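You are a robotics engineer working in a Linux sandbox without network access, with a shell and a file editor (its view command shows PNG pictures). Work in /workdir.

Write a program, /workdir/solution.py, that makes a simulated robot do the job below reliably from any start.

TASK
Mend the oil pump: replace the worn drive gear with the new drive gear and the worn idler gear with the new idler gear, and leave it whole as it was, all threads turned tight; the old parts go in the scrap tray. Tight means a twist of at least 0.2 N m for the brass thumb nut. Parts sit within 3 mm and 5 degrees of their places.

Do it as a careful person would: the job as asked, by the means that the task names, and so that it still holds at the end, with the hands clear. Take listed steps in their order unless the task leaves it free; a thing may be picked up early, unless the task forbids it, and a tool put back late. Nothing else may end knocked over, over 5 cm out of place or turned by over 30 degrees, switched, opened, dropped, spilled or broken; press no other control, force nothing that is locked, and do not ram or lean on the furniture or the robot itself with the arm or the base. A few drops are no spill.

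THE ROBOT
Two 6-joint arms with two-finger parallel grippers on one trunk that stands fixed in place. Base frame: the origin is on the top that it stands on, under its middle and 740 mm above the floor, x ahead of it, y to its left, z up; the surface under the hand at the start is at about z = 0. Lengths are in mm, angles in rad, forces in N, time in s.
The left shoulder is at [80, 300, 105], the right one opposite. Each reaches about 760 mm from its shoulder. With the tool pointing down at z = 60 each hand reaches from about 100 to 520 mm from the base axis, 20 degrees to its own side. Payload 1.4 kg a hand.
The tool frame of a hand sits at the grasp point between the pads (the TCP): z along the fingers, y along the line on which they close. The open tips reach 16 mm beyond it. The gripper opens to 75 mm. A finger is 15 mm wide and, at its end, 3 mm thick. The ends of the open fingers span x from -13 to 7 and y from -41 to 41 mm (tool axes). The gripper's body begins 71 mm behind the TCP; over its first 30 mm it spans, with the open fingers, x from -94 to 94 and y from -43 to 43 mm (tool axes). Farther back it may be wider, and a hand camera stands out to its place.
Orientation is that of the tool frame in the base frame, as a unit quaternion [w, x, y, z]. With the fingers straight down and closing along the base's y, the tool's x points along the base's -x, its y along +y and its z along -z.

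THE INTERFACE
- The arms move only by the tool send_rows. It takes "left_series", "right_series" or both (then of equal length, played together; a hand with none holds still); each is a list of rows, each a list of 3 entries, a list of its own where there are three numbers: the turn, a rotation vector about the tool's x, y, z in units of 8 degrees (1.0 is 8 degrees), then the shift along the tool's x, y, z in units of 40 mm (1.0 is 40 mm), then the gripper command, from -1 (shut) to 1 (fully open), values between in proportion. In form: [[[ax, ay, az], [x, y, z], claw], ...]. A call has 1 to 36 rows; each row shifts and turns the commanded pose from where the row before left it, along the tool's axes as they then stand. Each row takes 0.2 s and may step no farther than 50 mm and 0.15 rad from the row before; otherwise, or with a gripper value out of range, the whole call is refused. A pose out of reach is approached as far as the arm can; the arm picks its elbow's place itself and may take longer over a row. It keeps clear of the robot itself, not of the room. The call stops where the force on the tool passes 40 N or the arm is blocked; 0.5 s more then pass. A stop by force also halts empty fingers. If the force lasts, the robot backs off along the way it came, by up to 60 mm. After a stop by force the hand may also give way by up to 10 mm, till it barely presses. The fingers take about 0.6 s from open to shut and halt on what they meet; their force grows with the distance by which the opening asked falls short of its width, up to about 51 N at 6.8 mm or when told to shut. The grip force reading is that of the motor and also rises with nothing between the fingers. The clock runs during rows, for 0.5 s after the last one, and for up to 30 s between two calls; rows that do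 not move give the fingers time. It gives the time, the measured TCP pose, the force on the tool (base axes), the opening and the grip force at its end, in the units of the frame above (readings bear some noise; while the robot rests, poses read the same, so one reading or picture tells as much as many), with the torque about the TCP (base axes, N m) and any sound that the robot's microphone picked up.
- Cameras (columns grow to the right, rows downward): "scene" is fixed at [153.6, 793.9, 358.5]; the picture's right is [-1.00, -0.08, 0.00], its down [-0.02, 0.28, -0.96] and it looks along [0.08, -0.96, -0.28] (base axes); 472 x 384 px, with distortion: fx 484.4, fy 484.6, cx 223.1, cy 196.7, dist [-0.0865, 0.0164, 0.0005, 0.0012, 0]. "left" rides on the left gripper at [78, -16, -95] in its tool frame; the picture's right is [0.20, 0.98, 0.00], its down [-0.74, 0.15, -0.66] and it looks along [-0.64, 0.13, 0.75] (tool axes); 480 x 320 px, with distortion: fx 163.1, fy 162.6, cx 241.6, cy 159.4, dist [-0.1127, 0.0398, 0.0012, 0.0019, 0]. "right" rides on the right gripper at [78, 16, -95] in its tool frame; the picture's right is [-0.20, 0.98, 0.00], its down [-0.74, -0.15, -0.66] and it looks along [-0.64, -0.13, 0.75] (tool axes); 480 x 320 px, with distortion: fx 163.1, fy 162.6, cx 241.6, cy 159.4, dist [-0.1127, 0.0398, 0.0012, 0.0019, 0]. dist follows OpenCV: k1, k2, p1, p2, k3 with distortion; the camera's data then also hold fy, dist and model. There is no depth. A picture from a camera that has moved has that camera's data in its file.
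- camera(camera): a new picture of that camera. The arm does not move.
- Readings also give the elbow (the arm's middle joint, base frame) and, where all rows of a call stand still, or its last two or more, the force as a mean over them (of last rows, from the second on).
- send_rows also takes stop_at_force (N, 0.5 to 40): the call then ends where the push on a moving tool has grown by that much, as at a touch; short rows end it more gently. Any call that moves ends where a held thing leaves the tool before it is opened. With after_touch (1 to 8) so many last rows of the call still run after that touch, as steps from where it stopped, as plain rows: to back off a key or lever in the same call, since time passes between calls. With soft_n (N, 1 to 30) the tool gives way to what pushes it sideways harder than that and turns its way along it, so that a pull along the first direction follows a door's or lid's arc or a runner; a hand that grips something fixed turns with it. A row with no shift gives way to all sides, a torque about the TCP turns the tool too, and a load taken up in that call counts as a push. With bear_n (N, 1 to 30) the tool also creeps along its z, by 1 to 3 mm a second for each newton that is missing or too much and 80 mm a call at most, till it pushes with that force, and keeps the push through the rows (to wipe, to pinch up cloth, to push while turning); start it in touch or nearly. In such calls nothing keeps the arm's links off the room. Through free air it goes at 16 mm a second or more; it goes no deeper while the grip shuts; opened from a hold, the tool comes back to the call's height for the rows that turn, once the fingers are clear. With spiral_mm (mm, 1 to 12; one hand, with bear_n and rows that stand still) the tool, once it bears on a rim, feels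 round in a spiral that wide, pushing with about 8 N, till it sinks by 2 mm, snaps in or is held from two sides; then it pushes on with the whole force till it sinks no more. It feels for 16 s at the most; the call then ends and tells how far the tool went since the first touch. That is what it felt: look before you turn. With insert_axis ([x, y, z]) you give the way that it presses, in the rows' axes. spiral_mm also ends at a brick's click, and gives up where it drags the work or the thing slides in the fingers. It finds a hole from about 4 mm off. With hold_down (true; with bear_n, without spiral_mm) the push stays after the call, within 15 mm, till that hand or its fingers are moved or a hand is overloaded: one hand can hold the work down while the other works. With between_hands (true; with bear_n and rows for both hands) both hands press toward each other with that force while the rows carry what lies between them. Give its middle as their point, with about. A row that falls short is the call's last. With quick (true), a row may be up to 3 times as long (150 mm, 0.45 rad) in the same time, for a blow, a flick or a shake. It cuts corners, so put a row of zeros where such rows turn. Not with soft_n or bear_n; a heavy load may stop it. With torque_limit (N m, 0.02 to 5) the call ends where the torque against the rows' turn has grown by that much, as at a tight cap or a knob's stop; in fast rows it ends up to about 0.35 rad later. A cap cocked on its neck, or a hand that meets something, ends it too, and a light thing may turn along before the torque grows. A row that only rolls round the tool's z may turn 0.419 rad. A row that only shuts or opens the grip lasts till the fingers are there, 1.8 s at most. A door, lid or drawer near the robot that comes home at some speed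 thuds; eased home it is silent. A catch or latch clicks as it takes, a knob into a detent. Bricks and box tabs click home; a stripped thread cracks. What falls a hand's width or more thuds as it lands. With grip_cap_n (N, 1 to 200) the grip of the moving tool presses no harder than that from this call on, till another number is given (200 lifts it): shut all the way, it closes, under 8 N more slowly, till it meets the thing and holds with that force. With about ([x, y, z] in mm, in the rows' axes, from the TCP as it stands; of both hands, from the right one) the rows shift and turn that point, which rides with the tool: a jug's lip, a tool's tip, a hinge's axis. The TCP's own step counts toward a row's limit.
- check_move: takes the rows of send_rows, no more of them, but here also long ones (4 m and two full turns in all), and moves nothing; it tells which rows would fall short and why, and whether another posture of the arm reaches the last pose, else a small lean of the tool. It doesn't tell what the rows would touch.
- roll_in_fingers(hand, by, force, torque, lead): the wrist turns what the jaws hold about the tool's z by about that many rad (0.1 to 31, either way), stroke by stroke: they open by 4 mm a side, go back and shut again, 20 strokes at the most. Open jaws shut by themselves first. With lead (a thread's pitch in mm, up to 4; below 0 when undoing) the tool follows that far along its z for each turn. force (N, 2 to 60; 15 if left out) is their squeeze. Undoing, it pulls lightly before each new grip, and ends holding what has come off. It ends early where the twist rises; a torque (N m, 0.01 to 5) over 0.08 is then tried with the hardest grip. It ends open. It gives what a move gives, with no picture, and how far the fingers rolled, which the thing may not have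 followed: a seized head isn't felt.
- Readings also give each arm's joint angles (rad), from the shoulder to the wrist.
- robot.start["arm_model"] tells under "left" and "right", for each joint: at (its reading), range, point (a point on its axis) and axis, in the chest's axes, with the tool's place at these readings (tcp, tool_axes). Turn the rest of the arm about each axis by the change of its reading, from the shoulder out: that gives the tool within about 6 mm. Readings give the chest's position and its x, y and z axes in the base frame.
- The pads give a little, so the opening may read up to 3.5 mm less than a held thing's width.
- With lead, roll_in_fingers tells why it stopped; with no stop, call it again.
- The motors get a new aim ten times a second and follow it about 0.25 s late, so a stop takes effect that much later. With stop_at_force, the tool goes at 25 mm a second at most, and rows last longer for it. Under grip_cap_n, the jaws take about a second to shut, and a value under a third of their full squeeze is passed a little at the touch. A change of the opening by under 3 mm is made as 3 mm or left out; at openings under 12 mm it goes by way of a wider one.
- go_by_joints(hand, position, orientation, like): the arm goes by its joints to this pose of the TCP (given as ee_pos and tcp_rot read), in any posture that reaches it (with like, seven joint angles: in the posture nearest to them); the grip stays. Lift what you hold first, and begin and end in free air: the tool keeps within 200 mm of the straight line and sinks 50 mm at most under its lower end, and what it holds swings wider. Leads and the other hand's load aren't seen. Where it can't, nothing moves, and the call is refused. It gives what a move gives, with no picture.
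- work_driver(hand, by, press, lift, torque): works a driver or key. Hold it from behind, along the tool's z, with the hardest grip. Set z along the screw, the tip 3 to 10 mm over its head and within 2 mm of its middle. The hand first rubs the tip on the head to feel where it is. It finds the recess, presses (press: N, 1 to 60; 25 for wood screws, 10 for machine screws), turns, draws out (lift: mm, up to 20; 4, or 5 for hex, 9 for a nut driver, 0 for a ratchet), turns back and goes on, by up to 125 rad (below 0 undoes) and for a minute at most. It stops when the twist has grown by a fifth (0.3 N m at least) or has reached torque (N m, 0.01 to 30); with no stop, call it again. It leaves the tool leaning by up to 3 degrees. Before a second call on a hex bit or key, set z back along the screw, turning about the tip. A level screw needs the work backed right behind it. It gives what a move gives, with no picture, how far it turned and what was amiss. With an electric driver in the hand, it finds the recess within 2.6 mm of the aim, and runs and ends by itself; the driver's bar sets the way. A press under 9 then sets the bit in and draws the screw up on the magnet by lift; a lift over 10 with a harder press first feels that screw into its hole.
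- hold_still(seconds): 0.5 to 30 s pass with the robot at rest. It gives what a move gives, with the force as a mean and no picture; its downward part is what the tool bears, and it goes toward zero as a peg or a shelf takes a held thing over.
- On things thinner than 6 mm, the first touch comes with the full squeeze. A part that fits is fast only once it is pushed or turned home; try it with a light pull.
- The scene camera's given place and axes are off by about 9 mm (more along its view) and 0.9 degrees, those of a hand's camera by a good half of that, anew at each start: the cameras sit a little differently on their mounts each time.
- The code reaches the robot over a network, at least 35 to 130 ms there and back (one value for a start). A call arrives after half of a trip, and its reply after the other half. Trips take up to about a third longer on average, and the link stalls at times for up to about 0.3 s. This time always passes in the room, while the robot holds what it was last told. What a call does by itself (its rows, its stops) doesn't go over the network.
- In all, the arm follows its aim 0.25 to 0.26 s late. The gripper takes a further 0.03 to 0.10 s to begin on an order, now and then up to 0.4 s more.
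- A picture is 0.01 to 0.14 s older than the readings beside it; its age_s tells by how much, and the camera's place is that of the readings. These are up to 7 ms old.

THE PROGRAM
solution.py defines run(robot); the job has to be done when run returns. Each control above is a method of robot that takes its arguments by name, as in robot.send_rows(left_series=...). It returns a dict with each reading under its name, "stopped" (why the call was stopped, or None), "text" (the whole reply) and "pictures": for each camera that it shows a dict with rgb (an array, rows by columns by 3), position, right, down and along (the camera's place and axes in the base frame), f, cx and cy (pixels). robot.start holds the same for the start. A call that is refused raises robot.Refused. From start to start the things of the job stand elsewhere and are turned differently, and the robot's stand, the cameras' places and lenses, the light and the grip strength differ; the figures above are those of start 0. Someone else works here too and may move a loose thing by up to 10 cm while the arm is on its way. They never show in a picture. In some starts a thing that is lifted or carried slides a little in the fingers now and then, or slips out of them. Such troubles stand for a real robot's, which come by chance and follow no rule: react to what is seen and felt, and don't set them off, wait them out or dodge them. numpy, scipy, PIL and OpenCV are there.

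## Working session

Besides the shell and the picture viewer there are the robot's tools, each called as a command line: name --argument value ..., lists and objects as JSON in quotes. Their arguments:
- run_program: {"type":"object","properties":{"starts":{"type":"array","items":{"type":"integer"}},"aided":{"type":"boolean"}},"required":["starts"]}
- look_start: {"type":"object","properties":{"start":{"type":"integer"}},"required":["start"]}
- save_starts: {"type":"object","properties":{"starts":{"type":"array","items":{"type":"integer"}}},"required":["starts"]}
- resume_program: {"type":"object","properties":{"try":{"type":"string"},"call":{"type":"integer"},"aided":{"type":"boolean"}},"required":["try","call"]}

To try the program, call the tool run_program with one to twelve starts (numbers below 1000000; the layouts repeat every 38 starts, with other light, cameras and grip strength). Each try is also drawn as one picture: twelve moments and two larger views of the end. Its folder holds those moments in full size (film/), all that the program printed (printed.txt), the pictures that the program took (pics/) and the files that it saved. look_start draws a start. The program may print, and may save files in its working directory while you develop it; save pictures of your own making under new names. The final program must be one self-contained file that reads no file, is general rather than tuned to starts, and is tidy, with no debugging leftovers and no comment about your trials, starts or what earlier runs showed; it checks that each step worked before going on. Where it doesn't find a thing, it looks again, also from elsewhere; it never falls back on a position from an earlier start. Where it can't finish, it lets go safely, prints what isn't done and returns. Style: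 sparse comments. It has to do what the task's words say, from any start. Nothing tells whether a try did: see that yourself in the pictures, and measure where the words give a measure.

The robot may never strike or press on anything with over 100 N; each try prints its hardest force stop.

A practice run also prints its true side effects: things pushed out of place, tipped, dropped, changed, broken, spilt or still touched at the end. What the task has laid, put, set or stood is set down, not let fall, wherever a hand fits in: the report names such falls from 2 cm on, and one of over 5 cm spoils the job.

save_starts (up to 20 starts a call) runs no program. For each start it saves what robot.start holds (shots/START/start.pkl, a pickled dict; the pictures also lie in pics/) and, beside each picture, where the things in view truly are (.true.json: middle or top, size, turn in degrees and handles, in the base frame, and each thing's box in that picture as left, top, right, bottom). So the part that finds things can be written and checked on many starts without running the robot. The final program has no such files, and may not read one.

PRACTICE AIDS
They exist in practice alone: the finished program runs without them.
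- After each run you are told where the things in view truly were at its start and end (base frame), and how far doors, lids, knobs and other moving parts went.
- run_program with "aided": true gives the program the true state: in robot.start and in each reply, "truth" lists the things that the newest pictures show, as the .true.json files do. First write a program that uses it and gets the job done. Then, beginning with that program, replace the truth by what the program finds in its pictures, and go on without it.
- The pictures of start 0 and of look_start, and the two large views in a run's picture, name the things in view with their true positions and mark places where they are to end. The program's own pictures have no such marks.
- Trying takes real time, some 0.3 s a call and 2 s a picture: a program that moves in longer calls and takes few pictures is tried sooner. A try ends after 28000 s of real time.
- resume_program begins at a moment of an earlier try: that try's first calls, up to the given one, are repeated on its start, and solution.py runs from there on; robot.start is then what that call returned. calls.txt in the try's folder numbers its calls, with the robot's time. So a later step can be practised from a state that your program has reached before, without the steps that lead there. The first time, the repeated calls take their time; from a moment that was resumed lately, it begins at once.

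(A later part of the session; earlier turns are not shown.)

```bash
cd /workdir; cat src/g_shop.py src/h_finding.py
```

```text
# ---------------------------------------------------------------- the workplace, and moving about in it

VANTAGES = [(215, 305, -60), (230, 300, 0), (230, 245, 55), (230, 170, 100), (190, 110, 150), (260, 90, 25)]


class Workplace:
    """Knows where things are, and takes the hands from place to place without touching them."""

    def __init__(self, robot):
        self.robot = robot
        self.arms = [Arm(robot, side) for side in SIDES]
        self.survey, self.fixtures = None, list(POLE)
        self.plain = self.busy = None
        self.tray = Thing("scrap tray", "tray", red)
        self.things, self.active = [self.tray], None

    def held_by(self, arm):
        return next((thing for thing in self.things if thing.anchor is arm), None)

    def shapes(self, *but):
        """Everything that is known, as (shape, pose)."""
        loose = [shape for thing in self.things if thing not in but and not thing.lost for shape in thing.shapes]
        return self.fixtures + loose + (placed(PUMP, self.survey.pose) if self.survey and "pump" not in but else [])

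    def other(self, arm):
        return self.arms[1 - self.arms.index(arm)]

    def room(self, arm, q, balls, shapes):
        """The least distance from balls that ride on the tool to shapes, the bench and the robot itself."""
        true, read = carried(arm.pose_at(q), balls), carried(arm.chain.pose(q), balls)
        least = min((true[:, 2] - true[:, 3]).min(), clearance(true, shapes))
        other = self.other(arm)
        for body, near in ((arm.links(q - arm.errors, 3) + [0, 0, 0, 14], read[balls[:, 3] < 40]),
                           (np.vstack([other.links(self.home(other)) + [0, 0, 0, 25], STAND]), read[balls[:, 3] > 4])):
            least = min(least, (cdist(near[:, :3], body[:, :3]) - near[:, 3:] - body[:, 3]).min())
        return least

    def cost(self, arm, poses, opening, shapes):
        """How awkward tool poses are for an arm; endless where it can't take them or would touch something."""
        costs, q = [], None
        for pose in poses:
            q = arm.solve(pose, q)
            miss = gap(arm.pose_at(q), pose)
            if norm(miss[:3]) > 1.5 or norm(miss[3:]) > 0.015 or q[2] < 0.5:
                return np.inf
            room = self.room(arm, q, hand_balls(opening), shapes)
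            if room < 1:
                return np.inf
            spare, reach = np.abs(q - arm.chain.limits).min(), arm.reach(pose[:3, 3]) / 400
            costs.append(12 / (room + 3) + 0.04 / spare + 0.1 * q[5] ** 2 + max(reach ** 2, reach ** 5))
        return np.mean(costs)

    @lru_cache
    def home(self, arm):
        outward = np.sign(arm.chain.foot[1]) * rad(45)
        return arm.solve(pointing(arm.chain.foot + spin(outward) @ [180, 0, 170], outward))

    def use(self, arm):
        """Sends the other arm out of this one's way."""
        if self.active is not None and self.active is not arm:
            self.cross(self.active, self.home(self.active))
        self.active = arm

    def travel(self, arm, goal):
        end = arm.solve(goal)
        if norm(gap(arm.pose_at(end), goal) / np.repeat([25, 0.6], 3)) > 1:
            raise Trouble(f"out of the {arm.side} arm's reach")
        self.use(arm)
        self.cross(arm, end)

    def cross(self, arm, end):
        """Goes up, across and down to joint readings, high enough to clear things that may have been moved."""
        held = self.held_by(arm)
        balls, shapes = hand_balls(round(arm.width)), self.shapes(held)
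        if held:
            balls = np.vstack([balls, carried(held.local, held.dots)])

        def shunted(q, floor, reach):
            if reach is None:
                return np.r_[self.home(arm)[:5], q[5]]
            pose = arm.pose_at(q)
            out = (pose[:3, 3] - arm.chain.foot) * [1, 1, 0]
            by = UP * max(floor - carried(pose, balls)[:, 2].min(), 0) - unit(out) * max(norm(out) - reach, 0)
            return arm.solve(shifted(pose, by), q)

        def route(floor, reach):
            corners = [shunted(arm.q, floor, np.inf), shunted(arm.q, floor, reach),
                       shunted(end, floor, reach), shunted(end, floor, np.inf)]
            path = [q for a, b in zip(corners, corners[1:]) for q in arm.sweep(a, b, 15)]
            return min(self.room(arm, q, balls, shapes) for q in path), corners

        step = gap(arm.pose, arm.pose_at(end))
        floors = ([0] if norm(step[:2]) < 30 and norm(step[3:]) < 0.3 else []) + [85, 105, 125, 145]
        best = -np.inf, None
        for reach, floor in itertools.product((np.inf, 320, 240, None), floors):
            best = max(best, route(floor, reach), key=by_score)
            if best[0] > 15:
                break
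        room, corners = best
        if room < np.clip(self.room(arm, arm.q, balls, shapes) - 2, -12, 0):
            raise Trouble("no free way for the " + arm.side + " hand")
        legs = [arm.sweep(a, b, 40) for a, b in zip(corners, corners[1:]) if np.abs(a - b).max() > 0.002]
        path = sum(legs, corners[:1])
        if held:
            path = self.lowered(arm, path, end, balls, shapes)
        path = arm.line(arm.q, path[0], 25) + path + path[-1:] + arm.line(path[-1], end, 25)
        self.must(arm, arm.follow(path, learn=True))

    def lowered(self, arm, path, end, balls, shapes):
        """The same way across, as low as there is room for, so that what slips out doesn't fall far."""
        loose = [thing for thing in self.things if thing.anchor not in (arm, self.survey)]
        poses, drops, order = [arm.pose_at(q) for q in path], np.zeros(len(path)), np.arange(len(path))
        for i, pose in enumerate(poses):
            tops = [thing.top for thing in loose if norm((thing.place - pose[:3, 3])[:2]) < 140]
            for drop in np.arange(10, carried(pose, balls)[:, 2].min() - max([28, *tops]) - 14, 10):
                if self.room(arm, arm.solve(shifted(pose, -drop * UP), path[i]), balls, shapes) < 22:
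                    break
                drops[i] = drop
        for i, q in ((0, arm.q), (-1, end)):
            drops[i] = min(drops[i], poses[i][2, 3] - arm.pose_at(q)[2, 3])
        drops = (drops + 24 * np.abs(order - order[:, None])).min(1)
        return [arm.solve(shifted(pose, -drop * UP), q) for pose, drop, q in zip(poses, drops, path)]

    def must(self, arm, done):
        """Goes on only if a move was done and what the hand held is still in it."""
        thing, why = self.held_by(arm), arm.reply["stopped"]
        if thing and why:
            arm.grip(0.0)
        if thing and arm.width < thing.hold.width - 6:
            thing.lose()
            arm.load = 0.0
            raise Trouble(f"the {thing.name} slipped out")
        if not done:
            raise Trouble(f"the {arm.side} arm was stopped: {why or 'out of reach'}")

    def shoot(self, arm):
        """A shot that also knows where the robot hides the bench."""
        shot = arm.look()
        balls = [carried(each.pose, hand_balls(round(each.width))) for each in self.arms]
        shot.free = shot.uncovered(np.vstack(balls + [each.links(each.q) for each in self.arms]))
        return shot

    def look_round(self, aside=0.0):
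        """Shots of the whole bench by both hands."""
        shots = []
        for arm in self.arms:
            self.use(arm)
            side = np.sign(arm.chain.foot[1])
            arm.grip(OPEN)
            for x, y, heading in VANTAGES:
                with suppress(Trouble):
                    self.travel(arm, pointing([x, side * y, 160], -side * (rad(heading) - aside), -0.1))
                    shots.append(self.shoot(arm))
        return shots

    def screened(self, points, camera):
        """The share of the points that the pump hides from a camera."""
        return hidden(points, camera[:3, 3], HOUSING, self.survey.pose).mean()

    def look_at(self, point, count, height=110, aside=0.0):
        """Shots from several sides of what rests at a point."""
        options, shapes, height = [], self.shapes(), max(height, point[2] + 80)
        stands = [(-70, 0, -0.1), (-30, 0, 0), (10, 0, 0), (30, 25, 0), (50, 0, 0.25), (110, 15, 0.2), (170, 25, 0.2)]
        for arm, (back, z, lean), turn in itertools.product(self.arms, stands, np.arange(-1.6, 1.7, 0.4)):
            heading = arm.bearing(point) + turn + aside / 2
            pose = pointing(point * [1, 1, 0] + spin(heading) @ [-back, 0, height + z], heading, lean)
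            cost = self.cost(arm, [pose, shifted(pose, -12 * UP)], OPEN, shapes)
            if cost < np.inf:
                camera, round_it = pose @ arm.mount, point + np.c_[disc(16)[::6], np.full(8, 22)]
                sight = camera[:3, 3] - point
                cost += norm(sight) / 60 + 4 * self.screened(round_it, camera) + 6 * max(unit(sight)[2] - 0.8, 0)
                options.append([cost + 0.3 * (arm is not self.active), arm, unit(sight), pose])
        shots = []
        while options and len(shots) < count:
            _, arm, sight, pose = options.pop(np.argmin([option[0] for option in options]))
            with suppress(Trouble):
                self.travel(arm, pose)
                arm.grip(OPEN)
                shots.append(self.shoot(arm))
            for option in options:
                option[0] += 3 * max(1 - norm(option[2] - sight) / 0.6, 0) + 2 * (option[1] is not arm)
        return shots

    def known(self, shapes):
        """The bench's cells under the robot and these shapes."""
        bases = (np.abs(BENCH[..., 0] - 60) < 50) & (np.abs(np.abs(BENCH[..., 1]) - 300) < 115)
        return bases | footprint(shapes, 5)

    def deck(self):
        """The bench's cells under the pump's housing."""
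        return footprint(placed(COVER, self.survey.pose), 6)

    def levels(self):
        """The height of what a thing would rest on at each cell."""
        tray = footprint([] if self.tray.lost else self.tray.shapes)
        covered = any(thing.kind == "cover" and thing.anchor is self.survey for thing in self.things)
        plate = footprint(placed(PUMP[:1], self.survey.pose))
        return np.select([self.deck(), plate, tray], [DECK + 14 * covered, 8, 4])

    def on_pump(self, thing):
        """Whether a thing is on the pump's housing or hard by it."""
        return (footprint(thing.shapes, 8) & self.deck()).any()

    def spots(self, thing, arms):
        """Free places on the bench for a thing that suit these arms, best first."""
        space = room_round(~self.plain | self.known(self.shapes(thing)))
        radius = 50 if thing.kind == "cover" else 18
        reach = np.array([arm.reach(BENCH) for arm in arms])
        score = (space - radius).clip(None, 45) - 0.13 * apart(self.survey.pose[:3, 3])
        score -= 0.4 * (np.abs(reach - 260) - 50).clip(0).sum(0) + 0.6 * (130 - BENCH[..., 0]).clip(0)
        score -= 1000 * (space < min(radius + 12, 40))
        return [BENCH[cell] for cell in peaks(score, 8, 30) if score[cell] > -500], space


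# ---------------------------------------------------------------- keeping track of things

SURE = 0.08


class Finding(Workplace):
    """Corrects what is known by looking, and searches for what is lost."""

    def sight_pump(self, shot, *but):
        """Corrects an arm's readings by a shot of the pump."""
        fitted = [thing for thing in self.things if thing.anchor is self.survey and thing.kind not in GEARS
                  and thing not in but]
        parts = PUMP + [shape for thing in fitted for shape in placed(thing.parts, thing.local)]
        self.survey.sight(shot, parts, self.shapes("pump", *fitted))
        return shot

    def sight(self, arm, thing, doubt):
        """Corrects a thing's pose by a look at it."""
        shot = arm.look()
        if thing.anchor is self.survey or self.on_pump(thing):
            self.sight_pump(shot)
        if thing.anchor is self.survey:
            return
        view = view_of(shot, thing.parts, self.shapes(thing))
        if len(view[1](thing.pose)) < 40:
            return
        best = -np.inf, None
        for phase in thing.phases:
            if best[0] < thing.like + 0.15:
                pose = fit_resting(thing.pose @ phase, view, doubt).pose
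                best = max(best, (likeness(pose, view), pose), key=by_score)
        if best[0] < thing.like or self.mistaken(thing, best[1]):
            self.miss(thing, f"the {thing.name} is not where it was")
        thing.set(best[1], thing.anchor)
        self.check_way_up(thing, shot)

    def check_way_up(self, thing, shot):
        thing.signs += end_signs(thing, thing.pose, shot, self.shapes(thing))
        if speak_against(thing.signs, 0.25):
            thing.set(thing.overturned(thing.pose), thing.anchor)
            thing.signs = thing.signs[:, ::-1]
            raise Trouble(f"the {thing.name} is the other way round")

    def sight_held(self, shot):
        """Corrects a held thing's pose in the fingers."""
        thing = self.held_by(shot.arm)
        self.must(shot.arm, True)
        view, axes = view_of(shot, thing.parts, self.shapes(thing)), np.kron(np.eye(2), shot.tool[:3, :3])
        spread = axes @ spread_of([1.2, 0.5, 0.8], [0.5, 1.2, 1.5]) @ axes.T
        pose = fit_edges(thing.pose, [view], spread, (3, 2, 1.5, 1.5)).pose
        best = likeness(pose, view), pose
        if best[0] < thing.like + 0.3:
            for tip, phase in itertools.product((0, -0.15, 0.15), thing.phases):
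                guess = slide(nudged(thing.pose @ phase, axes @ [0, 0, 0, 0, tip, 0]), view, 8)
                pose = fit_edges(guess, [view], axes @ spread_of([2, 0.7, 3], [1, 5, 3]) @ axes.T).pose
                best = max(best, (likeness(pose, view) - 0.08, pose), key=by_score)
        if best[0] > thing.like:
            thing.set(best[1], shot.arm)
        if thing.kind == "nut":
            self.check_way_up(thing, shot)

    def miss(self, thing, why):
        thing.lose()
        raise Trouble(why)

    def find(self, *wanted):
        """Looks for lost things: round where the first was last seen, if anywhere, then all over the bench."""
        last = wanted[0].place * [1, 1, 0] if wanted[0].pose[:3, 3].any() else None
        for aside in (0.0, 0.4, -0.4, 0.2):
            if last is not None and self.was_over_pump(wanted[0]):
                self.search_pump(wanted[0], last)
            if last is not None and wanted[0].lost:
                self.search(wanted, self.look_at(last, 4, 150, aside), last)
            if any(thing.lost for thing in wanted):
                self.search(wanted, self.look_round(aside), last)
            if not any(thing.lost for thing in wanted):
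                return
        raise Missing("cannot find the " + " or the ".join(thing.name for thing in wanted if thing.lost))

    def was_over_pump(self, thing):
        return norm((thing.place - self.survey.pose[:3, 3])[:2]) < 130 and thing.place[2] > 45

    def alike(self, thing):
        """The other things, not lost, that look much the same."""
        return [other for other in self.things if other.hue is thing.hue and other is not thing and not other.lost
                and (other.kind in GEARS) == (thing.kind in GEARS)]

    def taken(self, thing):
        """The bench's cells at which there is no need to look for a thing."""
        taken = self.known([shape for shape in self.shapes(self.tray) if shape[0] is not PLATE])
        return taken & ~(self.deck() & self.was_over_pump(thing)) | footprint(
            [shape for other in self.alike(thing) for shape in other.shapes if other.anchor is not self.survey])

    def promise(self, thing, shots):
        """A map of the bench that is high where the shots show something like a thing."""
        radius, weight = {"nut": (12, 1), "cover": (40, 2)}.get(thing.kind, (14, 1))
        z, housing = self.levels() + thing.middle[2], placed(PUMP[1:], self.survey.pose)
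        hue = 1 - in_all(shots, z, colour, housing) if thing.hue is grey else in_all(shots, z, thing.hue, housing)
        share = in_all(shots, z, texture, housing) * hue * ~self.taken(thing)
        return weight * (blobs(share, radius) - 0.7 * blobs(share, 2.8 * radius))

    def search(self, wanted, shots, last=None):
        """Takes a close look at each place where the shots show something like a wanted thing."""
        sought = next(thing for thing in wanted if thing.lost)
        if len(shots) < 2:
            return
        if sought is self.tray:
            return self.search_tray(shots)
        score = self.promise(sought, shots)
        score *= (np.min([arm.reach(BENCH) for arm in self.arms], 0) < 540) & (BENCH[..., 0] > -45)
        rank, finds = score * (1 - 0.5 * footprint(self.fixtures, 28)), []
        if last is not None:
            rank *= (1 - 0.6 * self.busy * ~self.deck()) / (1 + (apart(last) / 150) ** 2)
        for place in sought.misses:
            rank *= np.where(apart(place) < 20, 0.4, 1)
        for cell in peaks(rank, 7, 40):
            missing = [thing for thing in wanted if thing.lost]
            if missing and score[cell] > 0.1 and not self.taken(missing[0])[cell]:
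                sought.misses.append(BENCH[cell])
                finds += self.identify(missing, BENCH[cell] + self.levels()[cell] * UP)
                self.accept(finds, SURE)
        self.accept(finds, 0.0)

    def identify(self, wanted, place):
        """What a close look at a place may show: (likeness to spare, thing, pose, end signs)."""
        thing, shots, others, finds = wanted[0], self.look_at(place, 3), self.shapes(), []
        if len(shots) < 2:
            return finds
        for shot in shots if norm((place - self.survey.pose[:3, 3])[:2]) < 110 else ():
            self.sight_pump(shot)
        score = self.promise(thing, shots) * (apart(place) < 35)
        cell, = peaks(score, 1, 0)
        rivals = [other.place for other in self.alike(thing) if other.anchor is not self.survey]
        for tilts in thing.tilts if score[cell] > 0.05 else ():
            poses = recognise(thing, BENCH[cell] + self.levels()[cell] * UP, shots, others, tilts, rivals)
            finds += [judge(each, poses, shots, others) for each in wanted]
            if max(row[0] for row in finds) > thing.like / 2:
                break
        return finds

    def accept(self, finds, least):
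        for spare, thing, pose, signs in sorted(finds, key=lambda row: -row[0]):
            in_metal = clearance(carried(pose, thing.dots), placed(PUMP[1:], self.survey.pose)) < -7
            if spare > least and thing.lost and not self.mistaken(thing, pose) and not in_metal:
                inside = not self.tray.lost and (
                    np.abs(apply(inv(self.tray.pose) @ pose, thing.middle) - 15 * UP) < (62, 52, 25)).all()
                thing.set(pose, self.tray if inside else None)
                thing.signs, thing.misses = signs, thing.misses[:-1]

    def search_tray(self, shots):
        for pose in slabs(shots, 15, red, 150, 130)[:1]:
            self.tray.set(pose)
            for shot in self.look_at(pose[:3, 3], 1, 135):
                view = view_of(shot, TRAY, self.shapes(self.tray))
                fits = [fit_resting(pose @ upright([0, 0, 0], turn), view, 10) for turn in (0, np.pi / 2)]
                self.tray.set(max(fits, key=lambda fit: fit.support).pose)

    def search_pump(self, thing, near):
        """Looks whether a thing has come to rest in a pocket or on a stud."""
        middle = (near + self.survey.pose[:3, 3]) / 2 + DECK * UP
        views = [view_of(self.sight_pump(shot), thing.parts, self.shapes()) for shot in self.look_at(middle, 2, 150)]
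        best = thing.like + 0.1, None
        for (y, z), phase in itertools.product(thing.perches, thing.phases):
            guess = self.survey.pose @ frame([0, y, z]) @ phase
            pose = fit_edges(guess, views, spread_of([0.7, 0.7, 4], [2, 2, 6])).pose
            if views and not self.mistaken(thing, pose):
                best = max(best, (np.mean([likeness(pose, view) for view in views]), pose), key=by_score)
        if best[1] is not None:
            thing.set(best[1], self.survey)

    def mistaken(self, thing, pose):
        """Whether a known thing that looks much the same is at that pose."""
        place = apply(pose, thing.middle)
        return any(norm((other.place - place) * [1, 1, 0.8]) < thing.spacing for other in self.alike(thing))
```

```bash
cd /workdir; cat src/i_handling.py
```

```text
# ---------------------------------------------------------------- taking and putting

LEANS = (0.0, 0.2, 0.4)
ANY_LEAN = (0.0, 0.3, -0.3, 0.6, -0.6, 0.7, 0.8)


def turned_to(held, tilt):
    """The axes of a held thing once the tool leans from straight down just so far that the thing has this tilt."""
    axes = DOWN @ held[:3, :3]
    return rot(unit(np.cross(axes[:, 2], UP) + [0, 1e-6, 0]) * (tilt_of(axes) - tilt)) @ axes


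def cheapest(options):
    """The pair (cost, choice) of least cost; the choice is None if all are endless."""
    return min([(np.inf, None), *options], key=by_score)


class Handling(Finding):
    """Takes loose things up and sets them down."""

    def grasp_cost(self, thing, pose, grasp, backs=(3, 22)):
        tool = thing.tool(grasp, pose)
        if clearance(carried(tool, hand_balls(grasp.hold.width + 4)), placed(thing.parts, pose)) < 0:
            return np.inf
        tools = [shifted(thing.tool(grasp, pose, back), max(-thing.floor(pose), 0) * UP) for back in backs]
        cost = self.cost(grasp.arm, tools, grasp.hold.opening, self.shapes(thing))
        if cost < np.inf:
            cost += 4 * sum(arm is grasp.arm and norm(gap(tool, failed)[3:]) < 0.4 for arm, failed in thing.failed)
            cost += 5 * self.screened(apply(pose, thing.cloud[::4]), tool @ grasp.arm.mount)
        return cost + abs(grasp.lean) + 2 * abs(grasp.roll) + 0.4 * grasp.rise

    def grasps(self, thing, pose, arms, leans, hold, dodges=((0, 0),)):
        """The ways (cost, grasp) to take a thing at a pose, best first."""
        found = []
        for way in itertools.product(arms, thing.turns(pose), leans):
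            best = np.inf, None
            for grasp in (Grasp(*way, hold, *dodge) for dodge in dodges):
                if best[0] > 3 + abs(grasp.lean):
                    best = cheapest([best, (self.grasp_cost(thing, pose, grasp), grasp)])
            found.append(best)
        return sorted((pair for pair in found if pair[1]), key=by_score)

    def choose(self, thing, leans, hold, after):
        """The grasp that suits best, with after(arm, the thing's pose in the tool) as the cost of what follows."""
        best, tried = (np.inf, None), set()
        dodges = list(itertools.product((0, 0.35, -0.35, 0.7, -0.7) if thing.lies(thing.pose) else [0],
                                        (0, 4, 7) if thing.tilted else [0]))
        for cost, grasp in self.grasps(thing, thing.pose, self.arms, leans, hold, dodges):
            sort = grasp.arm, grasp.lean, grasp.turn * (len(thing.turns(thing.pose)) == 2)
            if sort not in tried and cost < best[0] - 0.5:
                tried.add(sort)
                best = cheapest([best, (cost + after(grasp.arm, inv(thing.tool(grasp)) @ thing.pose), grasp)])
        return best[1]

    def close_on(self, thing, grasp):
        """Brings the open fingers round a thing, looking on the way, and shuts them."""
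        arm = grasp.arm
        thing.failed.append((arm, thing.tool(grasp)))
        self.travel(arm, thing.tool(grasp, back=45))
        arm.grip(grasp.hold.opening)
        self.sight(arm, thing, 8)
        if self.grasp_cost(thing, thing.pose, grasp, [7]) == np.inf:
            raise Trouble(f"the {thing.name} needs another grasp")
        arm.relax()
        self.must(arm, arm.move(thing.tool(grasp, back=24), 8))
        self.sight(arm, thing, 4)
        for slack in np.array([1, 1.3, 1.8]) * (1.5 if thing.tilted else 1):
            arm.settle(thing.tool(grasp), (1.5 if thing.anchor is self.survey else 1.2) * slack, PINCH)
            self.sight(arm, thing, 2)
            if (np.abs(apply(inv(arm.pose) @ thing.tool(grasp), PINCH) - PINCH) < np.array([2, 3, 2.5]) * slack).all():
                break
        else:
            raise Trouble(f"cannot bring the fingers round the {thing.name}")
        self.must(arm, arm.grip(0.0))
        if abs(arm.width - grasp.hold.width + 0.5) > 3.5:
            self.miss(thing, f"the fingers did not close on the {thing.name}")
        thing.hold, thing.failed = grasp.hold, []

    def lift(self, arm, thing, height):
        """Lifts the thing that the fingers have closed on."""
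        arm.origin, anchor, held = arm.pose, thing.anchor, inv(arm.pose) @ thing.pose
        held[1, 3] -= apply(held, thing.hold.height * UP)[1]
        thing.set(arm.pose @ held, arm)
        arm.load, thing.misses = thing.weight, []
        done = arm.move(shifted(arm.pose, height * UP), 5)
        self.must(arm, True)
        if not done or anchor is self.survey and arm.pose[2, 3] - arm.origin[2, 3] < height - 9:
            self.let_go(arm, anchor, 30)
            raise Trouble(f"the {thing.name} is stuck")
        self.sight_held(arm.look())

    def take(self, thing, grasp):
        height = max(36, DECK + 8 - thing.floor(thing.pose)) if self.on_pump(thing) else 36 + 6 * thing.tilted
        self.close_on(thing, grasp)
        self.lift(grasp.arm, thing, height)
        return grasp.arm

    def fetch(self, thing, after, leans=LEANS, any_way_up=False):
        """Takes a thing up with a grasp that suits what follows. If there is none, rights it or hands it over."""
        for _ in range(7):
            if thing.lost:
                self.find(thing)
            if thing.tilted:
                grasp = any_way_up and self.choose(thing, ANY_LEAN[:5], thing.holds[-1], after)
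            else:
                grasp = self.choose(thing, leans, thing.holds[0], after)
            if grasp:
                return self.take(thing, grasp)
            standing = upright(thing.pose[:3, 3])
            helds = [inv(thing.tool(Grasp(None, 0, lean, thing.holds[0]), standing)) @ standing for lean in leans]
            self.improve(thing, [arm for arm in self.arms if any(after(arm, held) < np.inf for held in helds)], leans)
        raise Trouble(f"cannot get the {thing.name} ready")

    def improve(self, thing, takers, leans=LEANS):
        """Moves a thing to where it is better for the takers: more upright, or else turned, or nearer."""
        plans = [(LEANS, 0.0, takers), (ANY_LEAN, 0.0, self.arms)]
        if thing.tilted:
            plans = [(ANY_LEAN, stage, arms) for stage in rad(thing.stages)
                     for arms in ([takers, self.arms] if len(takers) == 1 and stage < 0.5 else [self.arms])]
        for first, stage, arms in plans:
            def then(pose):
                if stage < 0.5:
                    pose = upright(pose[:3, 3] * [1, 1, 0], yaw_of(pose))
                ways = self.grasps(thing, pose, arms, leans[:2] if stage < 0.5 else (0.7,), thing.holds[0])
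                return ways[0][0] if ways else np.inf if stage < 0.5 else 20

            def placing(arm, held):
                return self.placing(thing, arm, held, stage, [arm] + [each for each in arms if arm not in arms], then)

            grasp = self.choose(thing, first, thing.holds[-1 if stage else 0], lambda arm, held: placing(arm, held)[0])
            if grasp:
                arm = self.take(thing, grasp)
                return self.put(arm, placing(arm, thing.local)[1])
        self.miss(thing, f"cannot reach the {thing.name}")

    def placing(self, thing, arm, held, tilt, arms, then=lambda pose: 0.0):
        """The cost and the pose of the best way to set a held thing down on the bench at a tilt."""
        axes = turned_to(held, tilt)
        tool = thing.resting(np.zeros(3), axes) @ inv(held)
        if (carried(tool, hand_balls(OPEN)) @ [0, 0, 1, -1]).min() < 0:
            return np.inf, None
        (spots, space), shapes, best = self.spots(thing, arms), self.shapes(thing), (np.inf, None)
        opening = min(thing.holds[-1].opening + 12, OPEN)
        for rank, spot in enumerate(spots):
            options = []
            for turn in np.arange(-1.8, 1.9, 0.45):
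                yaw = arm.bearing(spot) + turn + np.pi / 2 - np.arctan2(*tool[1::-1, 1])
                pose = thing.resting(spot, spin(yaw) @ axes)
                cells = ((apply(pose, thing.cloud) - BENCH[0, 0])[:, :2] / CELL).round().astype(int)
                free = space[tuple(cells.clip(0, np.array(space.shape) - 1).T)].min()
                tools = [shifted(pose @ inv(held), z * UP) for z in (1, 30)]
                if free > 6:
                    options.append((self.cost(arm, tools, opening, shapes) + 20 / free + 0.2 * rank, pose))
            for cost, pose in sorted(options, key=by_score)[:4]:
                if cost < best[0] - 1:
                    best = cheapest([best, (cost + then(pose), pose)])
            if best[0] < np.inf and rank >= 2:
                break
        return best

    def park(self, arm):
        """Sets the held thing down on the bench, upright if the grasp allows, or else back where it was."""
        thing = self.held_by(arm)
        poses = (self.placing(thing, arm, thing.local, tilt, [arm])[1] for tilt in rad(thing.stages))
        self.put(arm, next((pose for pose in poses if pose is not None), arm.origin @ thing.local))

    def put(self, arm, pose, anchor=None):
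        """Sets the held thing down at a pose, feeling for what it is to stand on."""
        thing = self.held_by(arm)
        if pose is None:
            raise Trouble(f"no place to set the {thing.name} down")

        def tool(rise):
            return shifted(pose @ inv(thing.local), rise * UP)

        self.plain &= apart(pose[:3, 3]) > 6
        self.travel(arm, tool(36))
        self.sight_held(arm.look())
        self.must(arm, arm.move(tool(10), 8))
        for depth in (8, 14, 20, 26):
            self.must(arm, arm.press([tool(-depth)], 3))
            if thing.pose[2, 3] - pose[2, 3] + depth > 5:
                break
        self.let_go(arm, anchor, 40)
        if not thing.tilted:
            self.sight(arm, thing, 4)
        elif anchor is None:
            thing.lose()

    def let_go(self, arm, anchor, rise):
        thing, arm.load = self.held_by(arm), 0.0
        arm.relax()
        thing.set(thing.pose, anchor)
        arm.grip(min(thing.hold.opening + 12 * (anchor is None), OPEN))
        self.must(arm, arm.move(shifted(arm.pose, rise * UP), 6))
```

```bash
cd /workdir; cat src/j_job.py; cat tools/gearcases.py
```

```text
# ---------------------------------------------------------------- the job

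TURNING = BY_RIM._replace(opening=41.0)


class Job(Handling):
    """The steps of the repair, each tried again after a mishap."""

    TRIES = 12

    def __init__(self, robot):
        super().__init__(robot)
        self.nuts = [Thing("thumb nut", "nut", yellow, frame([0, y, NUT_SEAT])) for y in STUDS]
        self.cover = Thing("cover", "cover", grey, frame([0, 0, DECK]))
        self.worn, self.new = ([Thing(f"{state} {kind} gear", kind, hue, frame([0, y, GEAR_SEAT]))
                                for kind, y in BORES.items()] for state, hue in (("worn", rusty), ("new", grey)))
        self.worn[0].seat = self.worn[0].seat @ upright([0, 0, 0], TOOTH / 2)
        self.things += [*self.nuts, self.cover, *self.worn, *self.new]

    def steps(self):
        return ([("find the pump, the tray and the new gears", self.take_stock, None)]
                + [("unscrew a thumb nut", self.unscrew, nut) for nut in self.nuts]
                + [("take the cover off", self.uncover, self.cover)]
                + [(f"scrap the {gear.name}", self.scrap, gear) for gear in self.worn]
                + [(f"fit the {gear.name}", self.fit_gear, gear) for gear in self.new]
                + [("put the cover on", self.fit_cover, self.cover)]
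                + [("screw a thumb nut tight", self.screw_on, nut) for nut in self.nuts]
                + [("see that the pump is whole", self.inspect, None)])

    def work(self):
        steps = self.steps()
        while steps and self.attempt(*steps[0]):
            steps.pop(0)
        self.attempt("clear the hands", self.withdraw, None)
        print("Not done: " + "; ".join(step[0] for step in steps) if steps else "The pump is mended.")

    def attempt(self, title, step, thing):
        for again in range(self.TRIES):
            try:
                if again:
                    self.recover()
                step(thing)
                return True
            except Exception as trouble:  # also a refused call, or a fit that breaks down
                print(f"Trying to {title}: {trouble}")
                if isinstance(trouble, Missing):
                    break
        return False

    def recover(self):
        """Frees the working hand: it sets down what it holds, and rises."""
        arm = self.active
        if arm and self.held_by(arm):
            thing = self.held_by(arm)
            self.park(arm)
            thing.lose()
        elif arm:
            arm.grip(min(max(arm.width + 14, arm.opening), OPEN))
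            arm.move(shifted(arm.pose, max(130 - arm.pose[2, 3], 0) * UP), 10)

    def withdraw(self, _):
        self.recover()
        if self.active:
            self.cross(self.active, self.home(self.active))

    def inspect(self, _):
        for nut in self.nuts:
            if not self.seated(nut):
                self.screw_on(nut)
        self.check_down([self.cover, *self.nuts], self.look_at(self.survey.pose[:3, 3] + DECK * UP, 3, 170))

    def check_down(self, things, shots):
        """Goes on only if the shots show these things down in their places in the pump."""
        for shot in shots:
            self.sight_pump(shot, *things)
        for thing in things:
            fit = fit_edges(thing.pose, [view_of(shot, thing.parts, self.shapes(thing)) for shot in shots],
                            spread_of([1, 1, 3], 1.5))
            if fit.support < 0.4 or norm(gap(self.survey.pose @ thing.seat, fit.pose)[:3]) > 2.5:
                thing.set(fit.pose, self.survey)
                raise Trouble(f"the {thing.name} is not down in its place")

    def take_stock(self, _):
        if not self.survey:
            for arm in self.arms:
                self.must(arm, arm.move(pointing([250, arm.chain.foot[1], 160], 0, -0.1)))
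            for arm in self.arms:
                self.use(arm)
                if arm.find_mount() < 0.6:
                    print(f"The {arm.side} camera shows its fingers poorly.")
            shots = self.look_round()
            self.survey = survey_pump(self.arms, shots)
            if not self.survey:
                raise Trouble("cannot find the pump")
            for thing in (*self.nuts, self.cover, *self.worn):
                thing.set(self.survey.pose @ thing.seat, self.survey)
            self.fixtures += [shape for pose in find_leaflet(shots) for shape in placed(LEAFLET, pose)]
            self.plain = (in_all(shots, 2, texture) < 0.45) & (in_all(shots, 2, colour) < 0.5)
            self.busy = blobs(in_all(shots, 15, texture), 14)
            self.search([self.tray], shots)
            self.search(self.new, shots)
        for things in ([self.tray], self.new):
            if any(thing.lost for thing in things):
                self.find(*(thing for thing in things if thing.lost))
        self.sort_gears()

    def sort_gears(self):
        """Swaps the new gears' names if their shafts show that they were mixed up."""
        drive, idler = self.new
        long = [gear.signs[0].max() - gear.signs[1].max() for gear in self.new]
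        mixed = long[0] < max(long[1], -0.1) and self.survey not in (drive.anchor, idler.anchor)
        if mixed:
            for key in ("anchor", "local", "lost", "hold"):
                vars(drive)[key], vars(idler)[key] = vars(idler)[key], vars(drive)[key]
            drive.signs, idler.signs = np.zeros((2, 2, 2))
        return mixed

    def cleared(self, thing):
        """Whether a thing is out of the pump. If it has come to lie on the pump, it is first moved away."""
        for _ in range(4):
            if thing.lost:
                self.find(thing)
            if thing.anchor is self.survey or not self.on_pump(thing):
                return thing.anchor is not self.survey
            self.improve(thing, self.arms)
        raise Trouble(f"cannot get the {thing.name} off the pump")

    # ------------------------------------------------------------ nuts

    def strokes(self, arm, nut):
        """The widest range of headings through which an arm can turn a nut on its stud."""
        seat, shapes = self.survey.pose @ nut.seat, self.shapes(nut)
        headings = arm.bearing(seat[:3, 3]) + np.arange(-2.2, 2.3, 0.2)
        costs = [self.cost(arm, [nut.tool(Grasp(arm, heading, 0, TURNING), seat, z) for z in (1, 16)],
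                           TURNING.opening, shapes) for heading in headings]
        runs = [[heading for heading, _ in run] for fine, run in
                itertools.groupby(zip(headings, costs), lambda pair: pair[1] < 4) if fine]
        run = max(runs, key=len, default=[0.0])
        spare = max(run[-1] - run[0] - 3.6, 0) / 2
        return run[0] + spare, run[-1] - spare

    def arc(self, arm, nut, start, end, rise=0.0, rate=0.35):
        """Joint readings that roll the hand about a nut on its stud, from one heading to another."""
        path = [None]
        for share in np.linspace(0, 1, int(abs(end - start) / rate) + 2)[1:]:
            grasp = Grasp(arm, start + share * (end - start), 0, TURNING)
            path.append(arm.solve(nut.tool(grasp, back=share * rise), path[-1]))
        return path[1:]

    def regrip(self, arm, nut, start, end, closed=0.0):
        arm.relax()
        path = self.arc(arm, nut, start, end, rate=0.4)
        self.must(arm, arm.follow([TURNING.opening, *path, path[-1], closed], ease=False, quick=True))
        if abs(arm.width - TURNING.width + 0.5) > 3.5:
            raise Trouble("the fingers did not close on the nut")

    def comes_off(self, arm):
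        """A light pull on the nut in the fingers."""
        before = arm.pose
        self.must(arm, arm.press([shifted(before, 9 * UP)], 4))
        return arm.pose[2, 3] - before[2, 3] > 2.8

    def unscrew(self, nut):
        if self.cleared(nut):
            return
        ranges = {arm: self.strokes(arm, nut) for arm in self.arms}
        arm = max(self.arms, key=lambda each: np.ptp(ranges[each]) - each.reach(nut.pose[:3, 3]) / 150)
        low, high = ranges[arm]
        if high - low < 0.7:
            raise Trouble("no room to turn the nut")
        self.close_on(nut, Grasp(arm, (low + high) / 2, 0.0, TURNING))
        start, rise = (low + high) / 2, PITCH / (2 * np.pi)
        for _ in range(int(14 / rise / (high - low))):
            self.must(arm, arm.follow(self.arc(arm, nut, start, high, (high - start) * rise), quick=True))
            nut.local = shifted(nut.local, (high - start) * rise * UP)
            if nut.local[2, 3] > NUT_SEAT + 5.5 and self.comes_off(arm):
                nut.local = shifted(nut.local, 6 * UP)
                self.lift(arm, nut, 18)
                return self.park(arm)
            start = low
            nut.local[2, 3] = min(nut.local[2, 3], STUD_TOP - 1.5)
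            self.regrip(arm, nut, high, low)
        raise Trouble("the nut does not come off")

    def start_nut(self, nut):
        """Sets a nut on its stud and turns it till the thread holds. Returns the arm."""
        def after(arm, held):
            return 6 - np.ptp(self.strokes(arm, nut)) if np.ptp(self.strokes(arm, nut)) > 1.5 else np.inf

        arm = self.fetch(nut, after, (0.0,))
        low, high = self.strokes(arm, nut)

        def tool(z, heading=high, shift=0):
            yaw = yaw_of(pointing([0, 0, 0], heading) @ nut.local)
            return upright(apply(self.survey.pose, [0, nut.seat[1, 3], z]) + shift, yaw) @ inv(nut.local)

        self.travel(arm, tool(118))
        self.look_over(arm)
        arm.relax()
        for _ in range(4):
            self.must(arm, arm.move(tool(107), 8))
            self.look_over(arm)
            shift = arm.settle(tool(100), 0.7, nut.local[:3, 3])
            self.must(arm, arm.press([tool(91, high, shift)]))
            path = [arm.q]
            for heading in np.linspace(high, low, int((high - low) / 0.14) + 2)[1:]:
                path.append(arm.solve(tool(91.5, heading, shift), path[-1]))
            self.must(arm, arm.follow(path[1:], ease=False))
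            if not self.comes_off(arm):
                arm.load, height = 0.0, STUD_TOP - 2 - PITCH * (high - low) / (2 * np.pi)
                nut.set(self.survey.pose @ frame([0, nut.seat[1, 3], height]), self.survey)
                arm.relax()
                return arm
            self.must(arm, arm.move(tool(107, low), 8))
        raise Trouble("the nut does not take the thread")

    def screw_on(self, nut):
        if nut.lost:
            self.find(nut)
        if nut.anchor is self.survey and self.over_seat(nut)[2, 3] < -3.5:  # only upside down does its rim sit so low
            nut.signs = np.array([[0, 2.0], [0, 2.0]])
            self.unscrew(nut)
        if nut.anchor is self.survey:
            arm = max(self.arms, key=lambda each: np.ptp(self.strokes(each, nut)))
            low, high = self.strokes(arm, nut)
            self.close_on(nut, Grasp(arm, low, 0.0, TURNING))
        else:
            arm = self.start_nut(nut)
            low, high = self.strokes(arm, nut)
        sink = PITCH * (high - low) / (2 * np.pi)
        for _ in range(int(12 / sink)):
            self.regrip(arm, nut, low, high, TURNING.width - 4.5)  # so light that the pads slip once the nut is down
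            self.must(arm, arm.follow(self.arc(arm, nut, high, low, -sink, 0.25), ease=False, quick=True))
            nut.local[2, 3] = max(nut.local[2, 3] - sink, NUT_SEAT)
            down = arm.twist > 0.13 or nut.local[2, 3] == NUT_SEAT
            if down and self.tighten(arm, nut, low, min(low + 1.5, high)):
                return
        raise Trouble("the nut does not come tight")

    def tighten(self, arm, nut, low, high):
        """Turns a nut on in small steps till the twist is well over what is asked."""
        self.regrip(arm, nut, low, high)
        twists = []
        for q in self.arc(arm, nut, high, low, rate=0.1):
            self.must(arm, arm.follow([q], ease=False))
            twists.append(arm.twist)
            if twists[-1] > 0.45 or len(twists) > 3 and min(twists[-4:]) > 0.33:
                print(f"A thumb nut is tight: the twist reads {twists[-1]:.2f} N m.")
                arm.grip(TURNING.opening)
                self.must(arm, arm.move(shifted(arm.pose, 25 * UP), 8))
                nut.local = nut.seat.copy()
                return True
        return False

    # ------------------------------------------------------------ cover and gears

    def look_over(self, arm):
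        self.sight_held(self.sight_pump(arm.look()))

    def over_seat(self, thing):
        """A held thing's pose from its seat."""
        return inv(self.survey.pose @ thing.seat) @ thing.pose

    def seated(self, thing):
        """Whether a thing is in its place in the pump. Looks for it if it is lost."""
        if thing.lost:
            self.find(thing)
        return thing.anchor is self.survey and norm(self.over_seat(thing)[:3, 3]) < 2.5

    def uncover(self, cover):
        if not self.cleared(cover):
            self.park(self.fetch(cover, lambda arm, held: self.placing(cover, arm, held, 0.0, [arm])[0]))

    def scrap(self, gear):
        def placing(arm, held):
            options, shapes = [], self.shapes(gear)
            axes = turned_to(held, 0.0 if tilt_of(DOWN @ held[:3, :3]) < 0.5 else np.pi / 2)
            heading = np.arctan2(*(axes @ held[:3, :3].T)[1::-1, 1]) - np.pi / 2
            for x, y, turn in itertools.product((-30, 30), (-18, 18), (-0.8, 0, 0.8)):
                place = apply(self.tray.pose, [x, y, 4])
                pose = gear.resting(place, spin(arm.bearing(place) + turn - heading) @ axes)
                room = clearance(carried(pose, gear.dots),
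                                 [shape for other in self.worn if other.anchor is self.tray for shape in other.shapes])
                wall = (np.abs(apply(inv(self.tray.pose) @ pose, gear.cloud)[:, :2]) - (62, 52)).max()
                cost = self.cost(arm, [pose @ inv(held)], 54 if axes[2, 2] < 0.9 else 35, shapes)
                options.append((cost + (40 - room) / 5 + max(wall, 0), pose))
            return cheapest(options)

        if self.tray.lost:
            self.find(self.tray)
        if gear.lost:
            self.find(gear)
        if gear.anchor is not self.tray:
            arm = self.fetch(gear, lambda arm, held: placing(arm, held)[0], any_way_up=True)
            pose = placing(arm, gear.local)[1]
            if pose is not None:
                self.travel(arm, shifted(pose @ inv(gear.local), 80 * UP))
                self.sight(arm, self.tray, 10)
            self.put(arm, placing(arm, gear.local)[1], self.tray)

    def fit_gear(self, gear):
        """Puts a gear in tipped, so that one side of the pocket's rim guides it, with its teeth in the other's gaps."""
        out = np.array([0, np.sign(gear.seat[1, 3]), 0])
        mates = [yaw_of(other.local) for other in self.new if other.anchor is self.survey and other is not gear]
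        phase = TOOTH / 2 - sum(mates)

        def tool(held, yaw, z, aside=0.0, tip=0.0):
            face = frame([0, gear.seat[1, 3], DECK + z] + aside * out, rot(np.cross(UP, out) * tip) @ spin(yaw))
            return self.survey.pose @ face @ frame(-STUB * UP) @ inv(held)

        def best_yaw(arm, held):
            ways = [(yaw, [tool(held, yaw, 6, -4, 0.105), tool(held, yaw, -10), tool(held, yaw, -20)])
                    for yaw in phase + TOOTH * np.arange(10)]
            return min((self.cost(arm, way, BY_SHAFT.opening, self.shapes(gear)), yaw) for yaw, way in ways)

        if self.seated(gear):
            return
        arm = self.fetch(gear, lambda arm, held: best_yaw(arm, held)[0])
        if self.sort_gears():
            raise Trouble("this is the other gear")
        yaw, shift = best_yaw(arm, gear.local)[1], np.zeros(3)

        def at(*place):
            return shifted(tool(gear.local, yaw + twist, *place), shift)

        twist = 0.0
        self.travel(arm, at(55))
        self.look_over(arm)
        self.must(arm, arm.move(at(25), 10))
        arm.relax()
        self.look_over(arm)
        for twist in (0.0, 0.0, 0.08, -0.08, 0.16, -0.16, 0.3):
            shift = np.zeros(3)
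            self.must(arm, arm.move(at(14, -4, 0.105), 6))
            self.look_over(arm)
            shift = arm.settle(at(6, -4, 0.105), 1.2, apply(gear.local, STUB * UP)) * [1, 1, 0.5]
            self.must(arm, arm.press([at(-2.5, -4, 0.105)]))
            self.must(arm, arm.press([at(-3.5, 4, 0.105)], 1.5))
            self.must(arm, arm.press([at(-10, 1.5)], 1.5))
            if self.over_seat(gear)[2, 3] < 20:
                self.must(arm, arm.press([at(-31)], 3))
            arm.relax()
            if self.over_seat(gear)[2, 3] < 3:
                self.look_over(arm)
                turned = yaw_of(self.over_seat(gear))
                self.let_go(arm, self.survey, 30)
                gear.local = gear.seat @ upright([0, 0, 0], turned)
                return
            self.must(arm, arm.move(at(8), 4))
        raise Trouble(f"the {gear.name} does not go in")

    def fit_cover(self, cover):
        def tool(held, z):
            return self.survey.pose @ frame(z * UP) @ inv(held)

        def after(arm, held):
            return self.cost(arm, [tool(held, z) for z in (DECK + 3, 108)], OPEN, self.shapes(cover))

        if self.seated(cover):
            return
        arm = self.fetch(cover, after)
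        self.travel(arm, tool(cover.local, 125))
        self.look_over(arm)
        arm.relax()
        for _ in range(6):
            self.must(arm, arm.move(tool(cover.local, 113), 5))
            self.look_over(arm)
            shift = arm.settle(tool(cover.local, 106), 0.7, cover.local[:3, 3])
            self.must(arm, arm.press([shifted(tool(cover.local, 90), shift)]))
            if self.over_seat(cover)[2, 3] < 25:
                self.must(arm, arm.press([shifted(tool(cover.local, DECK - 6), shift)], 3))
            arm.relax()
            if self.over_seat(cover)[2, 3] < 8:  # the fingertips may reach the housing first
                self.let_go(arm, self.survey, 45)
                cover.local = cover.seat.copy()
                return self.check_down([cover], [arm.look()])
        raise Trouble("the cover does not go on")


def run(robot):
    Job(robot).work()
"""Recomputes the close looks for tilted gears of the recorded runs; saves (thing, poses, shots, others, truth)."""
from dev import *
import re,os
part=int(sys.argv[1]);os.makedirs('/workdir/cases',exist_ok=True)
runs=sorted(glob.glob('/workdir/runs/03[5-9]_*/log.txt')+glob.glob('/workdir/runs/04[0-6]_*/log.txt'))
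for f in runs[part::2]:
    run=f.split('/')[-2];rows={}
    for l in open(f):
        m=re.search(r'judge #(\d+) (\w+) (\w+) gear \[([^\]]*)\] 12 ',l)
        if m: rows.setdefault((int(m[1]),m[2]),(m[3],np.array(m[4].split(),float)))
    if not rows: continue
    d=data(run);S=d['shots']
    for (i,state),(kind,place) in rows.items():
        out=f'/workdir/cases/{run}_{i}.pkl'
        if os.path.exists(out): continue
        s=S[i];shots=[pic_of(x) for x in S[i-2:i+1] if pic_of(x).shows(pic_of(x).project(place+15*UP),10)]
        if len(shots)<2: continue
        th=Thing(f'{state} {kind} gear',kind,grey if state=='new' else rusty);others=context(s)
        rivals=[apply(t[2],[0,0,22]) for t in s['things'] if t[0].startswith(state) and not t[3] and t[4]!='Survey']
        poses=recognise(th,place,shots,others,GEAR_TILTS[1],rivals)
        T={}
        for n,name,k,r in d['log']:
            if s['n']-12<=n<=s['n']+3:
                for t in r.get('truth') or []:
                    if state in t['name'] and 'gear' in t['name'] and 'centre' in t: T[t['name']]=t
        pickle.dump(((th.name,kind,state),poses,[(dict(x['raw'],rgb=x['rgb']),x['pose'],x['hand']) for x in S[i-2:i+1] if pic_of(x).shows(pic_of(x).project(place+15*UP),10)],s['things'],s['pump'],T),open(out,'wb'))
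```

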